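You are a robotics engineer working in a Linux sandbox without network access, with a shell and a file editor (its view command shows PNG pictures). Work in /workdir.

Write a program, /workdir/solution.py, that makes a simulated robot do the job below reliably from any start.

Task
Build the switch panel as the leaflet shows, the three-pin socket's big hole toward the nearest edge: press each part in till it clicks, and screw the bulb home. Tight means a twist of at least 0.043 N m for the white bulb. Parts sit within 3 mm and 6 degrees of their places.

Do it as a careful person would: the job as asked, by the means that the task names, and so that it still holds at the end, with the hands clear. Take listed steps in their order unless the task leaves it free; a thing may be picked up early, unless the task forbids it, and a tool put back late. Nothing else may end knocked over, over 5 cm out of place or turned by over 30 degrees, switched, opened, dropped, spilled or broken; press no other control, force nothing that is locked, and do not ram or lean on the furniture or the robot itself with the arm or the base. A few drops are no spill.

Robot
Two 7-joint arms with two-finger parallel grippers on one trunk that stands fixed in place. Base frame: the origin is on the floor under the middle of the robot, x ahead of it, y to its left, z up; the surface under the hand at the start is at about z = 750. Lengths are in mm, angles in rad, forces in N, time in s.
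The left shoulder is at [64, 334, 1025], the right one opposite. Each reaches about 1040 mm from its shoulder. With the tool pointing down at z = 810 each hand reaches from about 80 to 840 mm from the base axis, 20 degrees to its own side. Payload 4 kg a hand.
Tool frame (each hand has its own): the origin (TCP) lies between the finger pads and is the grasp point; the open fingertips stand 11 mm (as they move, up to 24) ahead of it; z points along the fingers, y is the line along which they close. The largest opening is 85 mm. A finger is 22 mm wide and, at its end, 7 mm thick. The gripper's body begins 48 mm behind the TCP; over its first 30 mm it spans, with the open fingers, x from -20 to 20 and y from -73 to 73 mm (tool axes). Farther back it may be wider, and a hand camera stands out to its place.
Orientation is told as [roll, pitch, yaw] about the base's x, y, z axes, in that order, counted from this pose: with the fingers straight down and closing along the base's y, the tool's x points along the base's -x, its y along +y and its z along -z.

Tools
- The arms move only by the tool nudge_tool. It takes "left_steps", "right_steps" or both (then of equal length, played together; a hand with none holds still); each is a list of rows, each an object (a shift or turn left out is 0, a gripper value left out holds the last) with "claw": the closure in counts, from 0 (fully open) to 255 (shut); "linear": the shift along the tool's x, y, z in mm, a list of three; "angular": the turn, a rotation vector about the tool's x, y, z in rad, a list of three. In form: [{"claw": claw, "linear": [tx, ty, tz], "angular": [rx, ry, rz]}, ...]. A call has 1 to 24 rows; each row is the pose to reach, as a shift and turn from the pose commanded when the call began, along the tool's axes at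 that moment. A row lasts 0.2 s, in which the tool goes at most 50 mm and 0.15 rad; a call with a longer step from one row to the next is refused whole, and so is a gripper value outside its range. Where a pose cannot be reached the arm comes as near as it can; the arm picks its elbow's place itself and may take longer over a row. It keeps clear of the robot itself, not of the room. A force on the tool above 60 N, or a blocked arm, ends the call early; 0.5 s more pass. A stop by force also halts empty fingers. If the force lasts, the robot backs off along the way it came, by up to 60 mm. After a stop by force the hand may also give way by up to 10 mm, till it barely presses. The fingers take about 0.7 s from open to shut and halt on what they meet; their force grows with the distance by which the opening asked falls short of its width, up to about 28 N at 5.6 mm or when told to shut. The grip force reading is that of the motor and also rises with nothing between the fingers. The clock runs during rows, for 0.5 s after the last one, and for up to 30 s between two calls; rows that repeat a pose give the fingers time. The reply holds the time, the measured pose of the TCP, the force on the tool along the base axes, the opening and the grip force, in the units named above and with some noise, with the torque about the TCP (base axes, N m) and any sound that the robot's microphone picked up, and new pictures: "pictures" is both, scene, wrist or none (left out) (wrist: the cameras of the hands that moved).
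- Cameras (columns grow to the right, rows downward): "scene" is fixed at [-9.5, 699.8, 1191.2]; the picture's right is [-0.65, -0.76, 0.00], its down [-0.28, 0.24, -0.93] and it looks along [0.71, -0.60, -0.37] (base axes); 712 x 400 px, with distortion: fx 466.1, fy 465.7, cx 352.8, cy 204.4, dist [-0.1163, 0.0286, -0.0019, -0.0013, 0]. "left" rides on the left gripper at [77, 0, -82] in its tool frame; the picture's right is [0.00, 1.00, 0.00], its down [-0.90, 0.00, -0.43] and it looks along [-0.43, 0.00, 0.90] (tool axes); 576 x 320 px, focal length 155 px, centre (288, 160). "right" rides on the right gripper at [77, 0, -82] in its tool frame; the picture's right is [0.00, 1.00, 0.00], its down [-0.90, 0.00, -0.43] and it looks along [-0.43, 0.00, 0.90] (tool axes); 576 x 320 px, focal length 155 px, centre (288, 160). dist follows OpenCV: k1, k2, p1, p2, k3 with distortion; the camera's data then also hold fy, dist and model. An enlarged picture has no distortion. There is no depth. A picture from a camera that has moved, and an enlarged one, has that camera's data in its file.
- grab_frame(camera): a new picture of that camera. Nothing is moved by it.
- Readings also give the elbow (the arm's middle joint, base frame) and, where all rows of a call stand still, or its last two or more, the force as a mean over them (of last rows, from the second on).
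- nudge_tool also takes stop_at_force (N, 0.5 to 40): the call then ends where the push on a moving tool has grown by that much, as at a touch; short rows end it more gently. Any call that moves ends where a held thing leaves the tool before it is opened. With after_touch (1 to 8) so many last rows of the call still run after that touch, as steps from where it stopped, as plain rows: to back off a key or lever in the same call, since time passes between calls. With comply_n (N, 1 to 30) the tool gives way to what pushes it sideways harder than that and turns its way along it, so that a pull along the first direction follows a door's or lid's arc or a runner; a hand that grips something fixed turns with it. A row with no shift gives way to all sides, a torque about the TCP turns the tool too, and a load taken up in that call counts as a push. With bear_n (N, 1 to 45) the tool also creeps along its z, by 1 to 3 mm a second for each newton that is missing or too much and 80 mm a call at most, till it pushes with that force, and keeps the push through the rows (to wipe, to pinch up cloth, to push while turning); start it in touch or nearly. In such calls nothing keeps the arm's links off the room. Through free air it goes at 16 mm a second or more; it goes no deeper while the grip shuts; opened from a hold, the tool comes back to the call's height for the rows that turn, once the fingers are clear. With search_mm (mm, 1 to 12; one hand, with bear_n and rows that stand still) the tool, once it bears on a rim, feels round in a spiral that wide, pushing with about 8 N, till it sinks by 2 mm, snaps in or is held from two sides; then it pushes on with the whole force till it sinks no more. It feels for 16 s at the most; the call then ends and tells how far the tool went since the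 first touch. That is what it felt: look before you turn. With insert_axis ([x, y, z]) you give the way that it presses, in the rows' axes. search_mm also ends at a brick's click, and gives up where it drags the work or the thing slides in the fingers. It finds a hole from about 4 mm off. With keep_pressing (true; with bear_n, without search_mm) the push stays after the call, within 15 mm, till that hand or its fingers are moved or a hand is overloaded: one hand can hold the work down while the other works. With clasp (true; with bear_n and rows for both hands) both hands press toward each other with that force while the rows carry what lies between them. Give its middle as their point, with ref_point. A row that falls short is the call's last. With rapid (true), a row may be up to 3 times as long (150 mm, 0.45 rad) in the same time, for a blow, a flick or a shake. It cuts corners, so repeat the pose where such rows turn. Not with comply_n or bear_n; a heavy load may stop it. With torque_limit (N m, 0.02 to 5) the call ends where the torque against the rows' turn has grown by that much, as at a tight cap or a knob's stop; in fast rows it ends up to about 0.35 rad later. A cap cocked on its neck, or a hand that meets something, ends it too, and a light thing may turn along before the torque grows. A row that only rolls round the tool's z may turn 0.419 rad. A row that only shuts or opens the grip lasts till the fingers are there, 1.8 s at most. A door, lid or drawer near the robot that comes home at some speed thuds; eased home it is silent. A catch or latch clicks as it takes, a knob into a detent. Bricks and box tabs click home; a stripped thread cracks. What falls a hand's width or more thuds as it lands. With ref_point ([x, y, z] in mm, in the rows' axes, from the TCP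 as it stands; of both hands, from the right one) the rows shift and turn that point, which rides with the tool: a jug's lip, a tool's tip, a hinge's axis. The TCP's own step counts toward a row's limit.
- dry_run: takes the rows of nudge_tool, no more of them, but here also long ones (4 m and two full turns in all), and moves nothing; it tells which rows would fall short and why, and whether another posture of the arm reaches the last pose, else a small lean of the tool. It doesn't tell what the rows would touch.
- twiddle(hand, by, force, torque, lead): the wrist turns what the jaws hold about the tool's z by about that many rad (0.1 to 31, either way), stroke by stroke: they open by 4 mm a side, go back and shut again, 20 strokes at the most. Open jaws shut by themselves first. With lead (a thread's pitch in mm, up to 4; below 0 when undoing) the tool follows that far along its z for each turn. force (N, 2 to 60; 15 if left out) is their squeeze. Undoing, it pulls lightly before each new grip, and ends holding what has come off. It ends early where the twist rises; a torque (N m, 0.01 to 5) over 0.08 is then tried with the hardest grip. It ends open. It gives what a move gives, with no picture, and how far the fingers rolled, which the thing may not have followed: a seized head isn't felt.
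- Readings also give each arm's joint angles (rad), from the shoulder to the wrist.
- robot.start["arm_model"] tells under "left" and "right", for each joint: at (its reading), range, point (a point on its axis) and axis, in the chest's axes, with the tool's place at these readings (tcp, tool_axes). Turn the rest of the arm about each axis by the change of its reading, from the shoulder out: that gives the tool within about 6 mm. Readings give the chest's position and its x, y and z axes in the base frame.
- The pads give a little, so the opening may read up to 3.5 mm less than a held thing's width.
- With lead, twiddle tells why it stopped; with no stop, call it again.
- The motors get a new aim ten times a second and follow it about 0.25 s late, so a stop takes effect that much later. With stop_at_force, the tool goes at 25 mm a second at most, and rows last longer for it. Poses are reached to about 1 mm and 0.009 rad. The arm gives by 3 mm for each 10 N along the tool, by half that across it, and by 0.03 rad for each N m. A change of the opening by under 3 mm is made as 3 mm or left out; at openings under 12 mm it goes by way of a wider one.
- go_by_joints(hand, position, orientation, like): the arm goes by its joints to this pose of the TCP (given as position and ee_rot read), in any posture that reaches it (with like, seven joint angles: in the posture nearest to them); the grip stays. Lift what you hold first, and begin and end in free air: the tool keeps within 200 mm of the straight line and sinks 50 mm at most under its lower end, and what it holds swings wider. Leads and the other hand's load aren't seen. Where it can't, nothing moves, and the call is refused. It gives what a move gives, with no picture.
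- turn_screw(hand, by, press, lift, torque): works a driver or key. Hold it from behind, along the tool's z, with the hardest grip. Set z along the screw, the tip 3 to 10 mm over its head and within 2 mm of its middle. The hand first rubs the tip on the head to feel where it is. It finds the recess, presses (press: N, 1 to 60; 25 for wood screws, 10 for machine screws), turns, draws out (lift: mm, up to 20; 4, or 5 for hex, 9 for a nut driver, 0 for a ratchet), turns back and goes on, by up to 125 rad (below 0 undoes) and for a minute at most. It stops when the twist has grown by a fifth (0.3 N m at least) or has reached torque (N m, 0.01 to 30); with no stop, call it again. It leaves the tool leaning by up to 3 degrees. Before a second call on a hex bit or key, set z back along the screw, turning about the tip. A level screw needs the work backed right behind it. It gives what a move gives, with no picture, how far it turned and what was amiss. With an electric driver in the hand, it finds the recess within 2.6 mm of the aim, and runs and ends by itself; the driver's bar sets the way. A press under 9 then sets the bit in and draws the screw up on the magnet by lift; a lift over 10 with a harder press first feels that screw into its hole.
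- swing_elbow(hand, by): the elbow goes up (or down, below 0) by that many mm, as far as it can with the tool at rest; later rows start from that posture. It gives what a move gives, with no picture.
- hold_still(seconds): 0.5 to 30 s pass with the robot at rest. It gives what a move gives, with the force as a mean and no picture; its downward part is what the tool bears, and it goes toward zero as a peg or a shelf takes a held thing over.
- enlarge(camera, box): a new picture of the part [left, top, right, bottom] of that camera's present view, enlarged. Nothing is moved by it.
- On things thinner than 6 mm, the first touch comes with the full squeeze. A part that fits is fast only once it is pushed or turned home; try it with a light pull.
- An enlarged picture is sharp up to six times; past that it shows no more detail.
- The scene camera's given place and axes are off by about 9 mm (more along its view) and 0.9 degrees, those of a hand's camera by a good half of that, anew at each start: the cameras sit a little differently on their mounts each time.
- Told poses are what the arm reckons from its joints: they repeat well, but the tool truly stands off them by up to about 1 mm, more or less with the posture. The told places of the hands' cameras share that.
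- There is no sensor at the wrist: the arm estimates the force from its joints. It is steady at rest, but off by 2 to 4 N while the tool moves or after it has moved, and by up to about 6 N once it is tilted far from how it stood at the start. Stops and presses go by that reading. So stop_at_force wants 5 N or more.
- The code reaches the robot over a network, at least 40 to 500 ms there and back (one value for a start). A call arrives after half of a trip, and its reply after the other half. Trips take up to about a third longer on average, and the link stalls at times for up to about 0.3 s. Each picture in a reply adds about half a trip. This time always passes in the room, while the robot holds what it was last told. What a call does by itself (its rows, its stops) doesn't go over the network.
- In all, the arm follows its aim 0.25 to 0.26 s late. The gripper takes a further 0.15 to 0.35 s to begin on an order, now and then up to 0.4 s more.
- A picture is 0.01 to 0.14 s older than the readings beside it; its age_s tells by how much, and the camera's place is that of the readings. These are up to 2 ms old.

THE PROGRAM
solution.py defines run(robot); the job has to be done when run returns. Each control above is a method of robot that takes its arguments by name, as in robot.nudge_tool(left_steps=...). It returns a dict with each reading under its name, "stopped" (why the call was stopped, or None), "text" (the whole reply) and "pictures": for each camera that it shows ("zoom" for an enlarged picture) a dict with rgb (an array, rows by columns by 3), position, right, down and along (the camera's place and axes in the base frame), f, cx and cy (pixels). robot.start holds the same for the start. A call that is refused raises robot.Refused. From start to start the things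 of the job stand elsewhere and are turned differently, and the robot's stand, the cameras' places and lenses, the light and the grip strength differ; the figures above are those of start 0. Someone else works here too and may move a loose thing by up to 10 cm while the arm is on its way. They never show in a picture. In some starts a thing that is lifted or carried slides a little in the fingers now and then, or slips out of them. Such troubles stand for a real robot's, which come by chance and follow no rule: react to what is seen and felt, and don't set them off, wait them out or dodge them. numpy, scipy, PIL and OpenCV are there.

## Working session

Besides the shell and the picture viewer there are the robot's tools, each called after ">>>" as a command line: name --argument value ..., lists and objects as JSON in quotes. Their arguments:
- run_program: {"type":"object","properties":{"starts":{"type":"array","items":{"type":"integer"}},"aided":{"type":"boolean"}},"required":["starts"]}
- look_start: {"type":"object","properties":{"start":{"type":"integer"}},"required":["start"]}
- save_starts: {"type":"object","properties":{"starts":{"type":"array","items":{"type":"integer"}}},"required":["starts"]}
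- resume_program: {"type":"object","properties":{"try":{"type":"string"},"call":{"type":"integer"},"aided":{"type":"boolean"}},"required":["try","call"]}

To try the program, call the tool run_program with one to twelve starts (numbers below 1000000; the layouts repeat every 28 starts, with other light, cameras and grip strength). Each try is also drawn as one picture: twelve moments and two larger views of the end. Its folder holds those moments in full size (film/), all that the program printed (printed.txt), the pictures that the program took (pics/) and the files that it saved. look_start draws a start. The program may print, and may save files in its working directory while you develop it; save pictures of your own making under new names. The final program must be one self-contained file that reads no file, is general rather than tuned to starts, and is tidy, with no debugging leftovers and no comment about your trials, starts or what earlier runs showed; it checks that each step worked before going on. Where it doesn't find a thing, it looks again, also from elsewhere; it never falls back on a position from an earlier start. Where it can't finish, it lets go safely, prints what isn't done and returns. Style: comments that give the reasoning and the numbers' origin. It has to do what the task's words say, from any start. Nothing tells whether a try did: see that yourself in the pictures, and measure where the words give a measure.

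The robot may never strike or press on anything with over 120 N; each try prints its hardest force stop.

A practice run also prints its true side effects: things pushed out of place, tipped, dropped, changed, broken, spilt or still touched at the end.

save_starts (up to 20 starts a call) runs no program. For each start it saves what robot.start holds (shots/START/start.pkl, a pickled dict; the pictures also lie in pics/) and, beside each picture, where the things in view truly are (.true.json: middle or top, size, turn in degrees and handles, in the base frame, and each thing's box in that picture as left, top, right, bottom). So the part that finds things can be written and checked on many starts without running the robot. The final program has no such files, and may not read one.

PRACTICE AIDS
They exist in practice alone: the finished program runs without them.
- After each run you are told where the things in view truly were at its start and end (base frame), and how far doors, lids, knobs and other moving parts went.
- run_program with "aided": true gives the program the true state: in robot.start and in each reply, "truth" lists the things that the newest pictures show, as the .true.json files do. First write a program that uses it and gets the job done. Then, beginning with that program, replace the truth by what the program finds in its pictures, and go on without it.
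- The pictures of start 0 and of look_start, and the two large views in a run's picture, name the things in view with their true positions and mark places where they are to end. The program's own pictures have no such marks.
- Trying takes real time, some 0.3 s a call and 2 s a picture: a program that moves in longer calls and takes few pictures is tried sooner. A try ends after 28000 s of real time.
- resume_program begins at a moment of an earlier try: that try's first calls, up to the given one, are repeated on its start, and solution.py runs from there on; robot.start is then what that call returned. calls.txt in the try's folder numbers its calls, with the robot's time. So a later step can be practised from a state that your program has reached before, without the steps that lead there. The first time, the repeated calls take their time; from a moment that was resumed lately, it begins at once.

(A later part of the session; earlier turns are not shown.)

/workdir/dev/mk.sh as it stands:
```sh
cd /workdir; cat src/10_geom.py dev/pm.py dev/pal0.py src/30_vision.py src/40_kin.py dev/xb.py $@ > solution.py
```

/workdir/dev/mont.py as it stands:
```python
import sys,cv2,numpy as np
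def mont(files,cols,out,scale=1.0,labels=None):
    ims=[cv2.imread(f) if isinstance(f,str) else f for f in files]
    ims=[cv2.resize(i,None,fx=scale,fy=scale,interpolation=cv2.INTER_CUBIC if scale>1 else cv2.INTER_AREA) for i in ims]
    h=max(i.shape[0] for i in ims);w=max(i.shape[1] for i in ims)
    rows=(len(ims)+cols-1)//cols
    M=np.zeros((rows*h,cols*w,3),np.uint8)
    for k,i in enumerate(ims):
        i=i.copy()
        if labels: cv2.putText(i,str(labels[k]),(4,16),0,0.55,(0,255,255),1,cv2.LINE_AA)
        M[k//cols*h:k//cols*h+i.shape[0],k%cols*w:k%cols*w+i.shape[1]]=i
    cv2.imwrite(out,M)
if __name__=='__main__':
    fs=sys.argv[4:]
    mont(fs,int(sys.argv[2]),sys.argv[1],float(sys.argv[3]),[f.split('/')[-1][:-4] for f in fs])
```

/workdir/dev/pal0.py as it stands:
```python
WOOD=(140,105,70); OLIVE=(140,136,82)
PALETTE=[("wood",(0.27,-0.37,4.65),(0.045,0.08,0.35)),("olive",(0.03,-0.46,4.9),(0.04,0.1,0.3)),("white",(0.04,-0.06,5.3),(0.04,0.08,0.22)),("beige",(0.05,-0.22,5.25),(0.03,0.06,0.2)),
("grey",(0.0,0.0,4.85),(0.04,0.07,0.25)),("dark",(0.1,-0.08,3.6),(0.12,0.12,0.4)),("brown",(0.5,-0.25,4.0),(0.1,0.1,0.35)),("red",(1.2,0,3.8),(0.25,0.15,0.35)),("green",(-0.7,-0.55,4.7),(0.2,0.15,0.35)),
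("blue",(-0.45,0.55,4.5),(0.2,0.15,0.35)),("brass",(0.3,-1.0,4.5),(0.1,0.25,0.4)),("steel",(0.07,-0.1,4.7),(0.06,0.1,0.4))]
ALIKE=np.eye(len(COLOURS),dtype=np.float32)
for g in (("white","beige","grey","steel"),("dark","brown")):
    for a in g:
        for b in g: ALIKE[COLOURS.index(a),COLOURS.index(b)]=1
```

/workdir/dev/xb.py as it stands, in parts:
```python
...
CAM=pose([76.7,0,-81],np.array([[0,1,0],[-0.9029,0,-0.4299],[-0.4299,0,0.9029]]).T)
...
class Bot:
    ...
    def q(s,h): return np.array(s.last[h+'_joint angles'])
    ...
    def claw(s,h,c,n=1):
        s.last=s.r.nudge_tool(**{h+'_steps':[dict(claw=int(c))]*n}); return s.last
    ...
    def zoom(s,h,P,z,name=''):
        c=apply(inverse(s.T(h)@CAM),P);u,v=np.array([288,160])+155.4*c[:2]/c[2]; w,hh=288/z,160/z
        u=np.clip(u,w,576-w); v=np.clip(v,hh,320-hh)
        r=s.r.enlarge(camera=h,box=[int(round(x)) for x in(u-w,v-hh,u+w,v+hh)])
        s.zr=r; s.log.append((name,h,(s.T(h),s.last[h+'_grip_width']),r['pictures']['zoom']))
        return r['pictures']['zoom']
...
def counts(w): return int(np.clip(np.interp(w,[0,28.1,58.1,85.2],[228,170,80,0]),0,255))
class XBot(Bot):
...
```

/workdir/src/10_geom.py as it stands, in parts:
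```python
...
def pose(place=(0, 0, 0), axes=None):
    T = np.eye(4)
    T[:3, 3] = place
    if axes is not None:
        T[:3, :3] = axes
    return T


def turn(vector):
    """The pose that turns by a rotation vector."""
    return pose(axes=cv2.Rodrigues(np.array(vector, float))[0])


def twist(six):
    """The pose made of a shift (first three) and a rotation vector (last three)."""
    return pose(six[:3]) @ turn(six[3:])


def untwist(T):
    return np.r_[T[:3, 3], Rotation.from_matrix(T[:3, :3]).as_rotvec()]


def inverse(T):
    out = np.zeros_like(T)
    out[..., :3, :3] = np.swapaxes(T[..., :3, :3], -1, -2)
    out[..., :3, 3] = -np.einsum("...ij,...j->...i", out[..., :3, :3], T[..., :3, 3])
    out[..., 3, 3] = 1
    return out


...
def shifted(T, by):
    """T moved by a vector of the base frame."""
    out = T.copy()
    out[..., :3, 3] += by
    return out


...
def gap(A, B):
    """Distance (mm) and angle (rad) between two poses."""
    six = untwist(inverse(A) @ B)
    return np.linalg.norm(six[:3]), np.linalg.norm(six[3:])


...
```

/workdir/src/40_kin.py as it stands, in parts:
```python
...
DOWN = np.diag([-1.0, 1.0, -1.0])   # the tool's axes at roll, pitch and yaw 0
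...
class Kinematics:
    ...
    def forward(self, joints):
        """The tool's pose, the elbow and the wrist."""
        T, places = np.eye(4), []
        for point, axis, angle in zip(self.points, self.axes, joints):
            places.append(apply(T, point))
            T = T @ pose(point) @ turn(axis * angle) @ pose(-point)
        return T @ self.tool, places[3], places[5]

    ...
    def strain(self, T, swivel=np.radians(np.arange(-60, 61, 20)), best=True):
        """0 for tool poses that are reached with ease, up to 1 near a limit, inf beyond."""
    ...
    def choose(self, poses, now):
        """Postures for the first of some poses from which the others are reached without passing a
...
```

View /workdir/view/a.png

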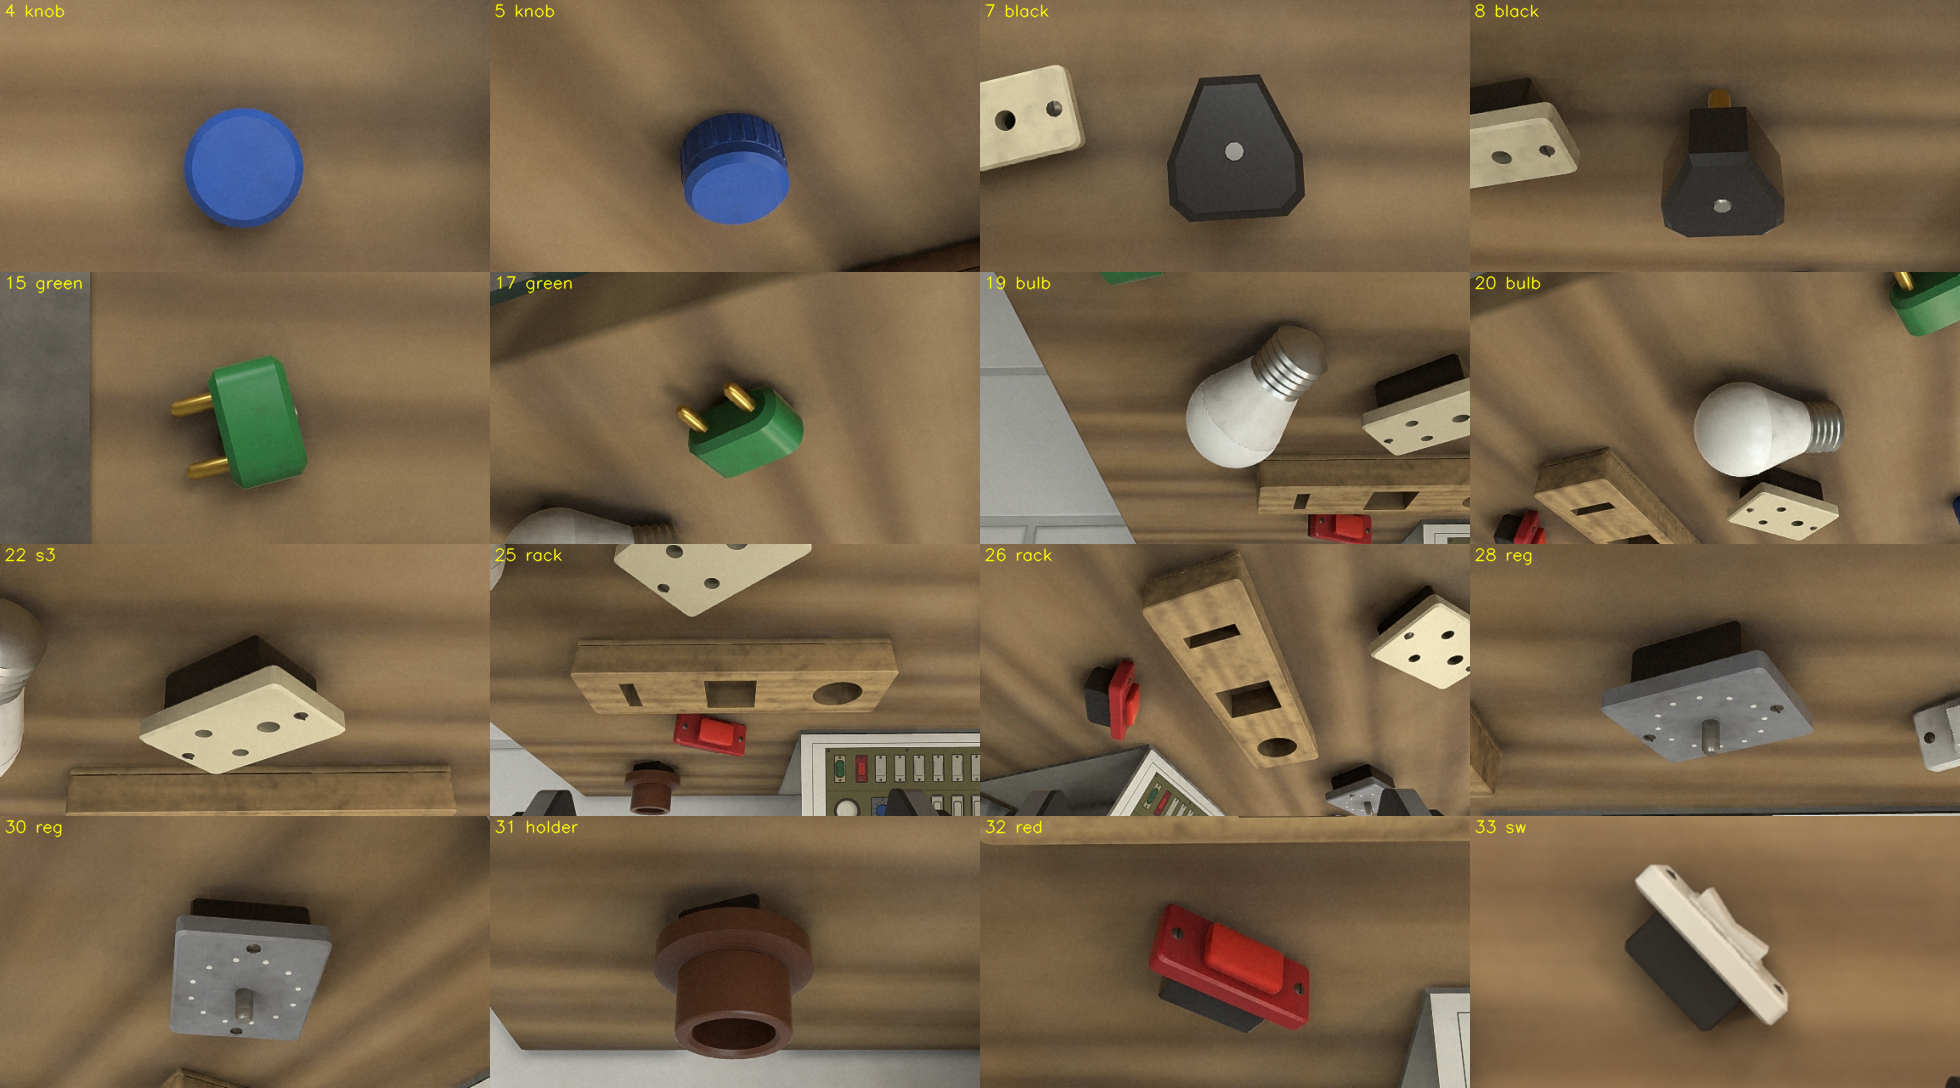

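```bash
cd /workdir && cat > dev/e3.py <<'EOF'
def tilted(P,lean_dir,lean,yaw):
    R=turn(np.cross(-Z,[np.cos(lean_dir),np.sin(lean_dir),0])*lean)[:3,:3]@turn([0,0,yaw])[:3,:3]@DOWN
    return pose(P,R)
def travel(b,h,goal,log):
    K=b.kin[h];q0=b.q(h)
    qs=K.choose([goal],q0)
    qs=[q for q in qs if q[5]>0 and q[1]>-0.3]
    if not qs: return
    q1=qs[0]
    s=np.linspace(0,1,60)
    path=[K.forward(q0+(q1-q0)*k)[0] for k in s]
    e0=b.T(h)[:3,3]-path[0][:3,3];e1=goal[:3,3]-path[-1][:3,3];r1=Rotation.from_matrix(goal[:3,:3]@path[-1][:3,:3].T).as_rotvec()
    path=[pose(T[:3,3]+e0*(1-k)+e1*k,turn(r1*k)[:3,:3]@T[:3,:3]) for T,k in zip(path,s)]
    for T in path: T[2,3]=max(T[2,3],min(goal[2,3],b.T(h)[2,3]))
    way=[];last=b.T(h)
    for i,T in enumerate(path):
        if i==len(path)-1: way.append(T);break
        d,a=gap(last,path[i+1])
        if d>47 or a>0.14: way.append(T);last=T
    t0=b.last['time'];tr=time.time()
    while way:
        now=inverse(b.T(h));rows=[untwist(now@T) for T in way[:23]]
        try: b.last=b.r.nudge_tool(**{h+'_steps':[dict(linear=r[:3].tolist(),angular=r[3:].tolist()) for r in rows]})
        except b.r.Refused as e: print('REF',e);return
        n=len(way);way=way[23:]
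        if b.last['stopped'] or gap(b.T(h),inverse(now)@twist(rows[-1]))[0]>12: break
    log.append((h,q0,q1,b.q(h),path,goal,b.T(h)))
    print(h[0],'n',n,'dt %.1f real %.1f'%(b.last['time']-t0,time.time()-tr),'err',np.round(gap(b.T(h),goal),2),'plan',q1,'got',b.q(h),(b.last['stopped'] or '')[:60])
def run(robot):
    b=XBot(robot);rng=np.random.default_rng(1);log=[]
    travel(b,'left',tilted([500,150,1000],0,0,np.pi/2),log)
    travel(b,'right',tilted([480,-220,1000],np.pi/2,np.radians(65),-np.pi/2),log)
    for yaw,w in ((np.pi/2,85),(np.pi,85),(np.pi,57),(np.pi,20),(-np.pi/2,20)):
        b.claw('left',counts(w));travel(b,'left',tilted([500,150,1000],0,0,yaw),log)
        for z,zm in((1050,3),(1150,1.7)):
            b.zoom('right',[500,150,z],zm,'grip');b.log[-1]+=(b.T('left'),b.last['left_grip_width'])
    travel(b,'right',tilted([350,-520,1100],0,0,np.pi),log)
    n=0
    while n<30:
        T=tilted([rng.uniform(300,780),rng.uniform(-100,450),960],rng.uniform(0,6.3),rng.choice([0,0.4,0.9]),rng.uniform(0,6.3))
        if b.kin['left'].strain(T[None])[0]>0.6: continue
        n+=1;travel(b,'left',T,log)
    pickle.dump((log,b.log),open('log.pkl','wb'))
EOF
sh dev/mk.sh dev/e3.py
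```

```text
(no output)
```

>>> run_program --starts '[19]'

```text
start 19: the program ran to its end; ended at 208 s after 68 calls; force stops 0; side effects: none; picture: runs/010_start19/film.png
truly, at the start (base frame, mm): switch panel box middle [484.0, -16.0, 777.0], turned 74.0 degrees; white switch middle [717.0, -44.0, 762.0], turned 40.0 degrees; white switch middle [694.0, 309.0, 762.0], turned -153.0 degrees; white switch middle [659.0, 422.0, 762.0], turned 79.0 degrees; white switch middle [885.0, 284.0, 762.0], turned 142.0 degrees; white switch middle [682.0, 127.0, 762.0], turned -78.0 degrees; white switch middle [517.0, 325.0, 762.0], turned -47.0 degrees; porcelain fuse middle [683.0, 36.0, 762.0], turned -141.0 degrees; porcelain fuse middle [537.0, 223.0, 762.0], turned 152.0 degrees; porcelain fuse middle [784.0, 150.0, 762.0], turned -147.0 degrees; red indicator middle [821.0, -350.0, 762.0], turned -32.0 degrees; two-pin socket middle [409.0, -379.0, 762.0], turned 13.0 degrees; three-pin socket middle [636.0, -337.0, 762.0], turned 38.0 degrees; fan regulator middle [690.0, -152.0, 767.0], turned -154.0 degrees; batten holder middle [929.0, -410.0, 772.0], turned 23.0 degrees; blue knob middle [521.0, -272.0, 758.0], turned 140.0 degrees
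truly, at the end (base frame, mm): switch panel box middle [484.0, -16.0, 777.0], turned 74.0 degrees; white switch middle [717.0, -44.0, 762.0], turned 40.0 degrees; white switch middle [694.0, 309.0, 762.0], turned -153.0 degrees; white switch middle [659.0, 422.0, 762.0], turned 79.0 degrees; white switch middle [885.0, 284.0, 762.0], turned 142.0 degrees; white switch middle [682.0, 127.0, 762.0], turned -78.0 degrees; white switch middle [517.0, 325.0, 762.0], turned -47.0 degrees; porcelain fuse middle [683.0, 36.0, 762.0], turned -141.0 degrees; porcelain fuse middle [537.0, 223.0, 762.0], turned 152.0 degrees; porcelain fuse middle [784.0, 150.0, 762.0], turned -147.0 degrees; red indicator middle [821.0, -350.0, 762.0], turned -32.0 degrees; two-pin socket middle [409.0, -379.0, 762.0], turned 13.0 degrees; three-pin socket middle [636.0, -337.0, 762.0], turned 38.0 degrees; fan regulator middle [690.0, -152.0, 767.0], turned -154.0 degrees; batten holder middle [929.0, -410.0, 772.0], turned 23.0 degrees; blue knob middle [521.0, -272.0, 758.0], turned 140.0 degrees
[ 1.57  0.62  0.95  2.06  1.2   0.2  -2.95] got [ 0.22  0.7  -1.03  2.04 -1.41 -1.27  0.03] 
l n 19 dt 5.6 real 5.1 err [0.7  0.01] plan [ 0.24  0.83  0.22  0.96  0.22  1.48 -0.99] got [-0.2   1.   -0.99  0.93 -2.07 -1.79  1.74] 
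l n 11 dt 8.9 real 7.9 err [2.12 0.01] plan [-0.08  0.87  0.21  0.79 -0.16  1.49  0.34] got [-0.49  1.15 -1.41  0.76 -1.97 -1.77  2.97] 
l n 13 dt 14.0 real 10.6 err [1.19 0.01] plan [0.68 0.47 0.   2.   0.83 1.29 1.56] got [1.04 0.5  0.49 2.01 0.69 1.13 1.74] 
l n 20 dt 4.8 real 4.3 err [2.52 0.01] plan [ 0.7   0.7  -0.    1.11 -0.    1.33  0.05] got [ 0.98  0.75  0.61  1.12 -0.41  1.38  0.31] 
l n 9 dt 2.7 real 2.3 err [0.74 0.  ] plan [ 0.17  0.79  0.23  0.95 -0.16  1.41  0.79] got [ 0.31  0.82  0.58  0.96 -0.41  1.46  0.93] 
l n 7 dt 7.4 real 7.0 err [0.78 0.  ] plan [ 0.62  0.48  0.7   1.63 -0.33  1.15 -1.98] got [ 0.94  0.75  1.41  1.66 -0.75  1.39 -1.57] 
l n 7 dt 7.4 real 7.1 err [0.62 0.  ] plan [ 1.11  0.4   0.4   1.68 -0.17  1.1   0.51] got [ 1.22  0.4   0.55  1.69 -0.23  1.11  0.57] 
l n 7 dt 7.4 real 6.6 err [0.35 0.  ] plan [ 0.11  0.63  0.55  1.33 -0.33  1.26 -1.39] got [ 0.4   0.82  1.22  1.37 -0.76  1.46 -1.06] 
l n 18 dt 4.5 real 3.9 err [0.82 0.01] plan [ 0.43  0.56  0.66  1.98 -1.87  0.75  1.59] got [ 0.46  0.55  0.7   2.   -1.85  0.76  1.58] 
l n 7 dt 7.4 real 6.2 err [0.43 0.01] plan [1.06 0.59 0.   1.77 0.56 1.54 1.  ] got [1.34 0.62 0.43 1.78 0.42 1.44 1.2 ] 
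l n 20 dt 4.7 real 3.3 err [0.82 0.  ] plan [ 0.61  0.9   0.44  1.19  0.41  1.61 -0.49] got [ 0.86  1.06  1.09  1.22 -0.03  1.54 -0.13] 
l n 15 dt 3.7 real 2.5 err [0.59 0.  ] plan [0.24 0.7  0.26 1.56 0.32 1.65 1.21] got [0.4  0.73 0.55 1.58 0.22 1.61 1.37] 
l n 15 dt 3.7 real 3.1 err [0.9  0.01] plan [ 0.18  1.09  0.    0.7  -0.92  1.37  0.7 ] got [ 0.23  1.09  0.19  0.69 -1.08  1.44  0.73] 
l n 7 dt 7.5 real 6.6 err [1.12 0.01] plan [ 0.83  0.44  1.27  1.92 -0.47  1.13 -2.37] got [ 0.95  0.59  1.57  1.95 -0.63  1.26 -2.15] 
l n 7 dt 7.4 real 5.6 err [0.94 0.01] plan [ 0.47  0.62  0.28  1.38  0.04  1.51 -0.25] got [ 0.63  0.65  0.57  1.39 -0.1   1.52 -0.11] 
l n 12 dt 3.8 real 4.0 err [0.42 0.01] plan [ 0.82 -0.13  0.    2.38  0.43  0.61  0.2 ] got [ 1.04 -0.14  0.2   2.39  0.47  0.63  0.16] 
l n 15 dt 4.5 real 4.4 err [2.04 0.  ] plan [0.49 0.91 0.   0.78 0.39 1.55 2.52] got [0.52 0.91 0.07 0.78 0.34 1.55 2.54] 
l n 13 dt 14.2 real 13.0 err [1.28 0.  ] plan [ 0.86  0.69  0.86  1.88  0.46  1.   -2.59] got [ 1.11  1.19  1.66  1.91 -0.41  0.99 -1.66]
```

```bash
cd /workdir; cat runs/009*/printed.txt | cut -c1-230
```

```text
cat: 'runs/009*/printed.txt': No such file or directory
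```

```bash
cd /workdir && cat runs/010*/printed.txt | cut -c1-230; python3 -c "
import pickle,sys
sys.path.insert(0,'dev')
from mont import mont
log,L=pickle.load(open('runs/010_start19/log.pkl','rb'))
mont([l[3]['rgb'][...,::-1].copy() for l in L],4,'view/a.png',0.85)
"
```

```text
l n 12 dt 3.0 real 2.7 err [0.73 0.  ] plan [ 0.16  0.45 -0.35  1.45  0.16  1.27  1.04] got [ 0.12  0.47 -0.41  1.44  0.19  1.28  1.02] 
r n 15 dt 3.7 real 3.3 err [0.75 0.  ] plan [-0.75  0.69 -0.55  1.8  -0.8   1.24  2.28] got [-1.06  1.04 -1.24  1.76 -0.22  0.97  1.75] 
l n 1 dt 0.9 real 0.9 err [0.24 0.  ] plan [ 0.16  0.45 -0.35  1.45  0.16  1.27  1.04] got [ 0.12  0.47 -0.41  1.44  0.19  1.28  1.02] 
l n 12 dt 3.1 real 2.6 err [1.54 0.01] plan [ 0.39  0.43 -0.    1.45 -0.    1.26 -0.39] got [ 0.35  0.43 -0.06  1.46  0.03  1.25 -0.42] 
l n 1 dt 0.9 real 0.6 err [1.14 0.  ] plan [ 0.39  0.43 -0.    1.45 -0.    1.26 -0.39] got [ 0.34  0.44 -0.06  1.45  0.02  1.26 -0.41] 
l n 1 dt 0.9 real 0.9 err [0.9  0.01] plan [ 0.39  0.43 -0.    1.45 -0.    1.26 -0.39] got [ 0.35  0.43 -0.06  1.46  0.03  1.25 -0.41] 
l n 12 dt 3.1 real 2.3 err [0.58 0.01] plan [ 0.39  0.43 -0.    1.45 -0.    1.26 -1.96] got [ 0.57  0.44  0.28  1.46 -0.13  1.26 -1.84] 
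r n 16 dt 4.5 real 4.2 err [1.54 0.  ] plan [-1.45  0.14 -1.01  1.6   0.12  1.47  0.44] got [-1.19  0.12 -0.68  1.58  0.07  1.46  0.5 ] 
l n 3 dt 6.6 real 6.0 err [0.55 0.01] plan [ 0.28  0.42  0.    2.11  1.41  0.83 -0.25] got [ 0.45  0.41  0.22  2.12  1.35  0.73 -0.2 ] 
l n 4 dt 7.0 real 5.8 err [0.62 0.  ] plan [-0.27  0.66 -0.28  1.64 -0.05  1.73 -1.84] got [ 0.23  0.69  0.52  1.66 -0.26  1.79 -1.42] 
l n 20 dt 4.8 real 3.5 err [0.79 0.01] plan [ 0.44  0.36  0.    1.7  -0.    1.08  0.16] got [ 0.35  0.36 -0.12  1.7   0.04  1.08  0.13] 
l n 4 dt 1.5 real 1.9 err [0.93 0.01] plan [ 0.7   0.4   0.    1.65 -0.    1.1  -0.62] got [ 0.67  0.4  -0.04  1.64  0.02  1.1  -0.64] 
l n 20 dt 4.7 real 3.7 err [0.82 0.  ] plan [ 0.59  0.38 -0.42  1.8   0.63  0.8   1.05] got [ 0.56  0.4  -0.45  1.79  0.64  0.8   1.04] 
l n 13 dt 13.9 real 13.0 err [0.21 0.01] plan [-0.2   0.88 -0.21  0.85 -0.08  1.73 -2.6 ] got [ 0.08  0.9   0.56  0.87 -0.58  1.83 -2.31] 
l n 14 dt 3.5 real 2.6 err [1.23 0.01] plan [ 0.42  0.36 -0.    1.79 -0.07  1.38 -1.29] got [ 0.54  0.36  0.16  1.79 -0.11  1.39 -1.23] 
l n 10 dt 2.7 real 2.3 err [2.25 0.01] plan [ 0.21  0.96  0.2   0.61 -0.16  1.58 -2.25] got [ 0.28  0.97  0.46  0.62 -0.38  1.61 -2.17] 
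l n 4 dt 2.4 real 1.4 err [0.98 0.01] plan [ 0.48  0.55  0.3   1.42 -0.17  1.2  -2.18] got [ 0.58  0.56  0.47  1.43 -0.26  1.22 -2.11] 
l n 4 dt 2.3 real 1.4 err [1.52 0.  ] plan [ 0.12  0.69  0.25  1.16 -0.17  1.31 -1.8 ] got [ 0.22  0.7   0.44  1.16 -0.28  1.33 -1.71] 
l n 15 dt 4.7 real 2.8 err [3.39 0.  ] plan [ 1.54  0.4   0.91  2.37 -2.41  0.56 -0.9 ] got [ 1.12  0.28  0.36  2.38 -2.76  0.44 -0.48] 
l n 18 dt 6.2 real 5.2 err [1.01 0.  ] plan [ 1.57  0.62  0.95  2.06  1.2   0.2  -2.95] got [ 0.22  0.7  -1.03  2.04 -1.41 -1.27  0.03] 
l n 19 dt 5.6 real 5.1 err [0.7  0.01] plan [ 0.24  0.83  0.22  0.96  0.22  1.48 -0.99] got [-0.2   1.   -0.99  0.93 -2.07 -1.79  1.74] 
l n 11 dt 8.9 real 7.9 err [2.12 0.01] plan [-0.08  0.87  0.21  0.79 -0.16  1.49  0.34] got [-0.49  1.15 -1.41  0.76 -1.97 -1.77  2.97] 
l n 13 dt 14.0 real 10.6 err [1.19 0.01] plan [0.68 0.47 0.   2.   0.83 1.29 1.56] got [1.04 0.5  0.49 2.01 0.69 1.13 1.74] 
l n 20 dt 4.8 real 4.3 err [2.52 0.01] plan [ 0.7   0.7  -0.    1.11 -0.    1.33  0.05] got [ 0.98  0.75  0.61  1.12 -0.41  1.38  0.31] 
l n 9 dt 2.7 real 2.3 err [0.74 0.  ] plan [ 0.17  0.79  0.23  0.95 -0.16  1.41  0.79] got [ 0.31  0.82  0.58  0.96 -0.41  1.46  0.93] 
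l n 7 dt 7.4 real 7.0 err [0.78 0.  ] plan [ 0.62  0.48  0.7   1.63 -0.33  1.15 -1.98] got [ 0.94  0.75  1.41  1.66 -0.75  1.39 -1.57] 
l n 7 dt 7.4 real 7.1 err [0.62 0.  ] plan [ 1.11  0.4   0.4   1.68 -0.17  1.1   0.51] got [ 1.22  0.4   0.55  1.69 -0.23  1.11  0.57] 
l n 7 dt 7.4 real 6.6 err [0.35 0.  ] plan [ 0.11  0.63  0.55  1.33 -0.33  1.26 -1.39] got [ 0.4   0.82  1.22  1.37 -0.76  1.46 -1.06] 
l n 18 dt 4.5 real 3.9 err [0.82 0.01] plan [ 0.43  0.56  0.66  1.98 -1.87  0.75  1.59] got [ 0.46  0.55  0.7   2.   -1.85  0.76  1.58] 
l n 7 dt 7.4 real 6.2 err [0.43 0.01] plan [1.06 0.59 0.   1.77 0.56 1.54 1.  ] got [1.34 0.62 0.43 1.78 0.42 1.44 1.2 ] 
l n 20 dt 4.7 real 3.3 err [0.82 0.  ] plan [ 0.61  0.9   0.44  1.19  0.41  1.61 -0.49] got [ 0.86  1.06  1.09  1.22 -0.03  1.54 -0.13] 
l n 15 dt 3.7 real 2.5 err [0.59 0.  ] plan [0.24 0.7  0.26 1.56 0.32 1.65 1.21] got [0.4  0.73 0.55 1.58 0.22 1.61 1.37] 
l n 15 dt 3.7 real 3.1 err [0.9  0.01] plan [ 0.18  1.09  0.    0.7  -0.92  1.37  0.7 ] got [ 0.23  1.09  0.19  0.69 -1.08  1.44  0.73] 
l n 7 dt 7.5 real 6.6 err [1.12 0.01] plan [ 0.83  0.44  1.27  1.92 -0.47  1.13 -2.37] got [ 0.95  0.59  1.57  1.95 -0.63  1.26 -2.15] 
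l n 7 dt 7.4 real 5.6 err [0.94 0.01] plan [ 0.47  0.62  0.28  1.38  0.04  1.51 -0.25] got [ 0.63  0.65  0.57  1.39 -0.1   1.52 -0.11] 
l n 12 dt 3.8 real 4.0 err [0.42 0.01] plan [ 0.82 -0.13  0.    2.38  0.43  0.61  0.2 ] got [ 1.04 -0.14  0.2   2.39  0.47  0.63  0.16] 
l n 15 dt 4.5 real 4.4 err [2.04 0.  ] plan [0.49 0.91 0.   0.78 0.39 1.55 2.52] got [0.52 0.91 0.07 0.78 0.34 1.55 2.54] 
l n 13 dt 14.2 real 13.0 err [1.28 0.  ] plan [ 0.86  0.69  0.86  1.88  0.46  1.   -2.59] got [ 1.11  1.19  1.66  1.91 -0.41  0.99 -1.66] 
```

View /workdir/view/a.png

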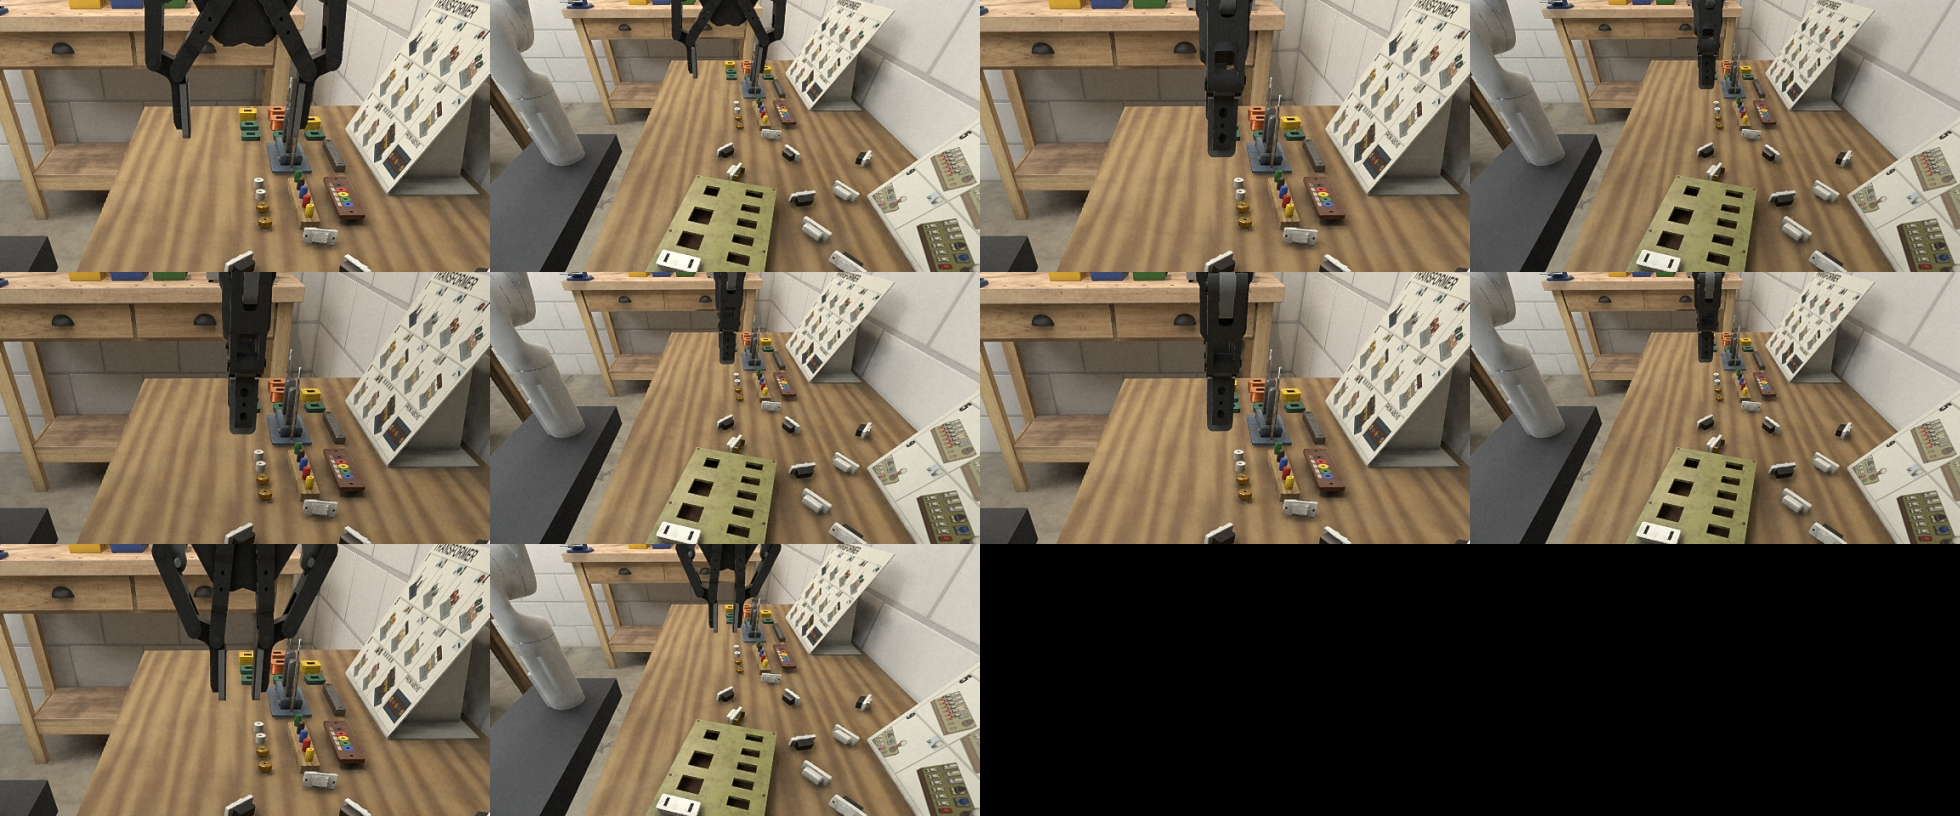

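```bash
cd /workdir && cat > dev/e4.py <<'EOF'
def tilted(P,lean_dir,lean,yaw):
    R=turn(np.cross(-Z,[np.cos(lean_dir),np.sin(lean_dir),0])*lean)[:3,:3]@turn([0,0,yaw])[:3,:3]@DOWN
    return pose(P,R)
def travel(b,h,goal):
    K=b.kin[h];q0=b.q(h)
    qs=K.choose([goal],q0)
    qs=[q for q in qs if q[5]>0 and q[1]>-0.3]
    if not qs: print('no posture');return
    q1=qs[0]
    s=np.linspace(0,1,90)
    path=[K.forward(q0+(q1-q0)*k)[0] for k in s]
    e0=b.T(h)[:3,3]-path[0][:3,3];e1=goal[:3,3]-path[-1][:3,3];r1=Rotation.from_matrix(goal[:3,:3]@path[-1][:3,:3].T).as_rotvec()
    path=[pose(T[:3,3]+e0*(1-k)+e1*k,turn(r1*k)[:3,:3]@T[:3,:3]) for T,k in zip(path,s)]
    for T in path: T[2,3]=max(T[2,3],min(goal[2,3],b.T(h)[2,3]))
    way=[];last=b.T(h)
    for i,T in enumerate(path):
        if i==len(path)-1: way+=[T,T];break
        d,a=gap(last,path[i+1])
        if d>47 or a>0.145: way.append(T);last=T
    while way:
        now=inverse(b.T(h));rows=[untwist(now@T) for T in way[:24]]
        b.last=b.r.nudge_tool(**{h+'_steps':[dict(linear=r[:3].tolist(),angular=r[3:].tolist()) for r in rows]})
        way=way[24:]
        if b.last['stopped'] or gap(b.T(h),inverse(now)@twist(rows[-1]))[0]>12: print('short',h,goal[:3,3],b.last['stopped']);break
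def station(eye,lean,yaw=np.pi,lean_dir=0):
    T=tilted([0,0,0],lean_dir,lean,yaw);return shifted(T,np.array(eye)-(T@CAM)[:3,3])
def run(robot):
    t0=time.time();b=XBot(robot)
    box=[t for t in robot.start['truth'] if 'box' in t['name']][0]['centre']
    travel(b,'right',station([420,-480,1170],0.17))
    for h,s in(('left',1),('right',-1)):
        for x,y,lean,aims in((420,480,.17,(370,560)),(720,400,.42,(720,880)),(720,60,.42,(720,880)),(430,60,.17,(370,560))):
            if not (h=='right' and y==480): travel(b,h,station([x,y*s,1170],lean))
            b.zoom(h,[x,y*s,750],1,'wide')
            for a in aims: b.zoom(h,[a,min(y,370)*s,750],2.6,'tile')
        for yaw in(np.pi-1.2,np.pi+1.2):
            T=tilted([0,0,0],np.arctan2(box[1]-330*s,box[0]-60),0.3,yaw);C=T@CAM
            T=shifted(T,np.array([box[0],box[1],792])-C[:3,2]*230-C[:3,3])
            travel(b,h,T);b.zoom(h,[box[0],box[1],792],1.5,'calib')
        if h=='left': travel(b,h,station([420,480,1170],0.17))
    if abs(box[0]-484)<2:
        travel(b,'right',tilted([480,-200,1040],np.pi/2,np.radians(75),-np.pi/2))
        for yaw,w in ((np.pi/2,85),(np.pi,85),(np.pi,40),(np.pi/2,10)):
            b.claw('left',counts(w));travel(b,'left',tilted([480,150,900],0,0,yaw))
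            for z,zm in((950,4),(1030,2)):
                b.zoom('right',[480,150,z],zm,'grip');b.log[-1]+=(b.T('left'),b.last['left_grip_width'])
    pickle.dump((b.log,{k:v for k,v in robot.start.items()}),open('log.pkl','wb'))
    print('real',time.time()-t0,t0,'sim',b.last['time'])
EOF
sh dev/mk.sh dev/e4.py
```

```text
(no output)
```

>>> run_program --starts '[19,0,27,7]' --aided true

```text
start 19: the program ran to its end; ended at 78 s after 60 calls; force stops 0; side effects: none; picture: runs/011_start19/film.png
truly, at the start (base frame, mm): switch panel box middle [484.0, -16.0, 777.0], turned 74.0 degrees; white switch middle [717.0, -44.0, 762.0], turned 40.0 degrees; white switch middle [694.0, 309.0, 762.0], turned -153.0 degrees; white switch middle [659.0, 422.0, 762.0], turned 79.0 degrees; white switch middle [885.0, 284.0, 762.0], turned 142.0 degrees; white switch middle [682.0, 127.0, 762.0], turned -78.0 degrees; white switch middle [517.0, 325.0, 762.0], turned -47.0 degrees; porcelain fuse middle [683.0, 36.0, 762.0], turned -141.0 degrees; porcelain fuse middle [537.0, 223.0, 762.0], turned 152.0 degrees; porcelain fuse middle [784.0, 150.0, 762.0], turned -147.0 degrees; red indicator middle [821.0, -350.0, 762.0], turned -32.0 degrees; two-pin socket middle [409.0, -379.0, 762.0], turned 13.0 degrees; three-pin socket middle [636.0, -337.0, 762.0], turned 38.0 degrees; fan regulator middle [690.0, -152.0, 767.0], turned -154.0 degrees; batten holder middle [929.0, -410.0, 772.0], turned 23.0 degrees; blue knob middle [521.0, -272.0, 758.0], turned 140.0 degrees
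truly, at the end (base frame, mm): switch panel box middle [484.0, -16.0, 777.0], turned 74.0 degrees; white switch middle [717.0, -44.0, 762.0], turned 40.0 degrees; white switch middle [694.0, 309.0, 762.0], turned -153.0 degrees; white switch middle [659.0, 422.0, 762.0], turned 79.0 degrees; white switch middle [885.0, 284.0, 762.0], turned 142.0 degrees; white switch middle [682.0, 127.0, 762.0], turned -78.0 degrees; white switch middle [517.0, 325.0, 762.0], turned -47.0 degrees; porcelain fuse middle [683.0, 36.0, 762.0], turned -141.0 degrees; porcelain fuse middle [537.0, 223.0, 762.0], turned 152.0 degrees; porcelain fuse middle [784.0, 150.0, 762.0], turned -147.0 degrees; red indicator middle [821.0, -350.0, 762.0], turned -32.0 degrees; two-pin socket middle [409.0, -379.0, 762.0], turned 13.0 degrees; three-pin socket middle [636.0, -337.0, 762.0], turned 38.0 degrees; fan regulator middle [690.0, -152.0, 767.0], turned -154.0 degrees; batten holder middle [929.0, -410.0, 772.0], turned 23.0 degrees; blue knob middle [521.0, -272.0, 758.0], turned 140.0 degrees
real 90.67245483398438 1798144268.5869384 sim 77.6

start 0: the program ran to its end; ended at 46 s after 42 calls; force stops 0; side effects: none; picture: runs/011_start0/film.png
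truly, at the start (base frame, mm): switch panel box middle [698.0, 60.0, 777.0], turned -90.0 degrees; white switch middle [458.0, 104.0, 762.0], turned -46.0 degrees; white switch middle [719.0, 396.0, 762.0], turned -73.0 degrees; white switch middle [634.0, 473.0, 762.0], turned -135.0 degrees; white switch middle [877.0, 332.0, 762.0], turned -20.0 degrees; white switch middle [430.0, 363.0, 762.0], turned 84.0 degrees; white switch middle [652.0, 318.0, 762.0], turned 116.0 degrees; porcelain fuse middle [840.0, 46.0, 762.0], turned -67.0 degrees; porcelain fuse middle [767.0, 307.0, 762.0], turned 42.0 degrees; porcelain fuse middle [869.0, 458.0, 762.0], turned -20.0 degrees; red indicator middle [401.0, -237.0, 762.0], turned -31.0 degrees; two-pin socket middle [606.0, -321.0, 762.0], turned 104.0 degrees; three-pin socket middle [672.0, -197.0, 762.0], turned 169.0 degrees; fan regulator middle [540.0, 73.0, 767.0], turned -48.0 degrees; batten holder middle [599.0, -168.0, 772.0], turned 82.0 degrees; blue knob middle [873.0, -225.0, 758.0], turned -101.0 degrees
truly, at the end (base frame, mm): switch panel box middle [698.0, 60.0, 777.0], turned -90.0 degrees; white switch middle [458.0, 104.0, 762.0], turned -46.0 degrees; white switch middle [719.0, 396.0, 762.0], turned -73.0 degrees; white switch middle [634.0, 473.0, 762.0], turned -135.0 degrees; white switch middle [877.0, 332.0, 762.0], turned -20.0 degrees; white switch middle [430.0, 363.0, 762.0], turned 84.0 degrees; white switch middle [652.0, 318.0, 762.0], turned 116.0 degrees; porcelain fuse middle [840.0, 46.0, 762.0], turned -67.0 degrees; porcelain fuse middle [767.0, 307.0, 762.0], turned 42.0 degrees; porcelain fuse middle [869.0, 458.0, 762.0], turned -20.0 degrees; red indicator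 middle [401.0, -237.0, 762.0], turned -31.0 degrees; two-pin socket middle [606.0, -321.0, 762.0], turned 104.0 degrees; three-pin socket middle [672.0, -197.0, 762.0], turned 169.0 degrees; fan regulator middle [540.0, 73.0, 767.0], turned -48.0 degrees; batten holder middle [599.0, -168.0, 772.0], turned 82.0 degrees; blue knob middle [873.0, -225.0, 758.0], turned -101.0 degrees
real 61.28474998474121 1798144271.2823422 sim 46.3

start 27: the program ran to its end; ended at 56 s after 42 calls; force stops 0; side effects: none; picture: runs/011_start27/film.png
truly, at the start (base frame, mm): switch panel box middle [461.0, -7.0, 777.0], turned 19.0 degrees; white switch middle [650.0, 199.0, 762.0], turned -12.0 degrees; white switch middle [711.0, 155.0, 762.0], turned 152.0 degrees; white switch middle [787.0, 249.0, 762.0], turned -109.0 degrees; white switch middle [728.0, 39.0, 762.0], turned 1.0 degrees; white switch middle [543.0, 265.0, 762.0], turned 27.0 degrees; white switch middle [522.0, 349.0, 762.0], turned 75.0 degrees; porcelain fuse middle [443.0, 256.0, 762.0], turned -122.0 degrees; porcelain fuse middle [675.0, 335.0, 762.0], turned 163.0 degrees; porcelain fuse middle [565.0, 176.0, 762.0], turned 112.0 degrees; red indicator middle [451.0, -213.0, 762.0], turned 5.0 degrees; two-pin socket middle [587.0, -474.0, 762.0], turned 109.0 degrees; three-pin socket middle [297.0, -212.0, 762.0], turned 33.0 degrees; fan regulator middle [494.0, -319.0, 767.0], turned 130.0 degrees; batten holder middle [713.0, -464.0, 772.0], turned -43.0 degrees; blue knob middle [500.0, -202.0, 758.0], turned -84.0 degrees
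truly, at the end (base frame, mm): switch panel box middle [461.0, -7.0, 777.0], turned 19.0 degrees; white switch middle [650.0, 199.0, 762.0], turned -12.0 degrees; white switch middle [711.0, 155.0, 762.0], turned 152.0 degrees; white switch middle [787.0, 249.0, 762.0], turned -109.0 degrees; white switch middle [728.0, 39.0, 762.0], turned 1.0 degrees; white switch middle [543.0, 265.0, 762.0], turned 27.0 degrees; white switch middle [522.0, 349.0, 762.0], turned 75.0 degrees; porcelain fuse middle [443.0, 256.0, 762.0], turned -122.0 degrees; porcelain fuse middle [675.0, 335.0, 762.0], turned 163.0 degrees; porcelain fuse middle [565.0, 176.0, 762.0], turned 112.0 degrees; red indicator middle [451.0, -213.0, 762.0], turned 5.0 degrees; two-pin socket middle [587.0, -474.0, 762.0], turned 109.0 degrees; three-pin socket middle [297.0, -212.0, 762.0], turned 33.0 degrees; fan regulator middle [494.0, -319.0, 767.0], turned 130.0 degrees; batten holder middle [713.0, -464.0, 772.0], turned -43.0 degrees; blue knob middle [500.0, -202.0, 758.0], turned -84.0 degrees
real 69.20857787132263 1798144273.7030013 sim 55.4

start 7: the program ran to its end; ended at 51 s after 42 calls; force stops 0; side effects: none; picture: runs/011_start7/film.png
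truly, at the start (base frame, mm): switch panel box middle [443.0, -24.0, 777.0], turned 84.0 degrees; white switch middle [626.0, 274.0, 762.0], turned 116.0 degrees; white switch middle [599.0, 207.0, 762.0], turned -98.0 degrees; white switch middle [539.0, 291.0, 762.0], turned -32.0 degrees; white switch middle [667.0, 140.0, 762.0], turned 8.0 degrees; white switch middle [636.0, 41.0, 762.0], turned -122.0 degrees; white switch middle [472.0, 283.0, 762.0], turned -177.0 degrees; porcelain fuse middle [703.0, 365.0, 762.0], turned -54.0 degrees; porcelain fuse middle [731.0, 253.0, 762.0], turned -19.0 degrees; porcelain fuse middle [728.0, 29.0, 762.0], turned 17.0 degrees; red indicator middle [624.0, -350.0, 762.0], turned -174.0 degrees; two-pin socket middle [636.0, -142.0, 762.0], turned 22.0 degrees; three-pin socket middle [553.0, -391.0, 762.0], turned 176.0 degrees; fan regulator middle [518.0, -469.0, 767.0], turned 86.0 degrees; batten holder middle [379.0, -375.0, 772.0], turned 153.0 degrees; blue knob middle [551.0, -251.0, 758.0], turned -132.0 degrees
truly, at the end (base frame, mm): switch panel box middle [443.0, -24.0, 777.0], turned 84.0 degrees; white switch middle [626.0, 274.0, 762.0], turned 116.0 degrees; white switch middle [599.0, 207.0, 762.0], turned -98.0 degrees; white switch middle [539.0, 291.0, 762.0], turned -32.0 degrees; white switch middle [667.0, 140.0, 762.0], turned 8.0 degrees; white switch middle [636.0, 41.0, 762.0], turned -122.0 degrees; white switch middle [472.0, 283.0, 762.0], turned -177.0 degrees; porcelain fuse middle [703.0, 365.0, 762.0], turned -54.0 degrees; porcelain fuse middle [731.0, 253.0, 762.0], turned -19.0 degrees; porcelain fuse middle [728.0, 29.0, 762.0], turned 17.0 degrees; red indicator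 middle [624.0, -350.0, 762.0], turned -174.0 degrees; two-pin socket middle [636.0, -142.0, 762.0], turned 22.0 degrees; three-pin socket middle [553.0, -391.0, 762.0], turned 176.0 degrees; fan regulator middle [518.0, -469.0, 767.0], turned 86.0 degrees; batten holder middle [379.0, -375.0, 772.0], turned 153.0 degrees; blue knob middle [551.0, -251.0, 758.0], turned -132.0 degrees
real 65.75060105323792 1798144273.331426 sim 50.9
```

```bash
cd /workdir; ls runs; tail -n 3 runs/01[1-9]*/printed.txt | cut -c1-230
```

```text
003_start0
004_start0
005_start0
006_start19
007_start19
008_start19
010_start19
011_start0
011_start19
011_start27
011_start7
==> runs/011_start0/printed.txt <==
real 61.28474998474121 1798144271.2823422 sim 46.3

==> runs/011_start19/printed.txt <==
real 90.67245483398438 1798144268.5869384 sim 77.6

==> runs/011_start27/printed.txt <==
real 69.20857787132263 1798144273.7030013 sim 55.4

==> runs/011_start7/printed.txt <==
real 65.75060105323792 1798144273.331426 sim 50.9
```

```bash
cd /workdir && python3 -c "
import pickle,sys,numpy as np,cv2
sys.path.insert(0,'dev')
from mont import mont
L,_=pickle.load(open('runs/011_start27/log.pkl','rb'))
mont([l[3]['rgb'][...,::-1].copy() for l in L],5,'view/a.png',0.68,[f'{i} {l[0]}' for i,l in enumerate(L)])
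L,_=pickle.load(open('runs/011_start19/log.pkl','rb'))
ims=[]
for l in L:
  if l[0]=='grip':
    p=l[3];T=l[4];C=np.array([p['right'],p['down'],p['along']]).T
    ax=np.array([1,0,0.]); k=0 if abs(T[0,0])>.5 else 1
    u,z=np.meshgrid(np.arange(-130,130,.5),np.arange(-230,40,.5))
    P=T[:3,3]+u[...,None]*T[:3,k]+z[...,None]*T[:3,2]
    c=(P-p['position'])@C;uv=p['f']*c[...,:2]/c[...,2:]+[p['cx']-.5,p['cy']-.5]
    im=cv2.remap(p['rgb'][...,::-1].copy(),uv[...,0].astype('f4'),uv[...,1].astype('f4'),cv2.INTER_CUBIC)
    im=(255*(im/255.)**.6).astype('u1')
    for a in range(-120,130,20): cv2.line(im,((a+130)*2,0),((a+130)*2,540),(0,0,255) if a==0 else (0,200,200),1); cv2.putText(im,str(a),((a+130)*2-12,12),0,.35,(0,0,255))
    for a in range(-220,40,20): cv2.line(im,(0,(a+230)*2),(520,(a+230)*2),(0,0,255) if a==0 else (0,200,200),1); cv2.putText(im,str(a),(0,(a+230)*2),0,.35,(0,0,255))
    ims.append(im);print(k,l[5],p['position'])
mont(ims[1::2]+ims[::2],4,'view/b.png',.95)
"
```

```text
1 85.2 [ 480.8 -258.3 1135.8]
1 85.2 [ 480.8 -258.3 1135.8]
0 85.2 [ 480.8 -258.3 1135.8]
0 85.2 [ 480.8 -258.3 1135.8]
0 40.3 [ 480.8 -258.3 1135.8]
0 40.3 [ 480.8 -258.3 1135.8]
1 15.6 [ 480.8 -258.2 1135.8]
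1 15.6 [ 480.8 -258.2 1135.8]
```

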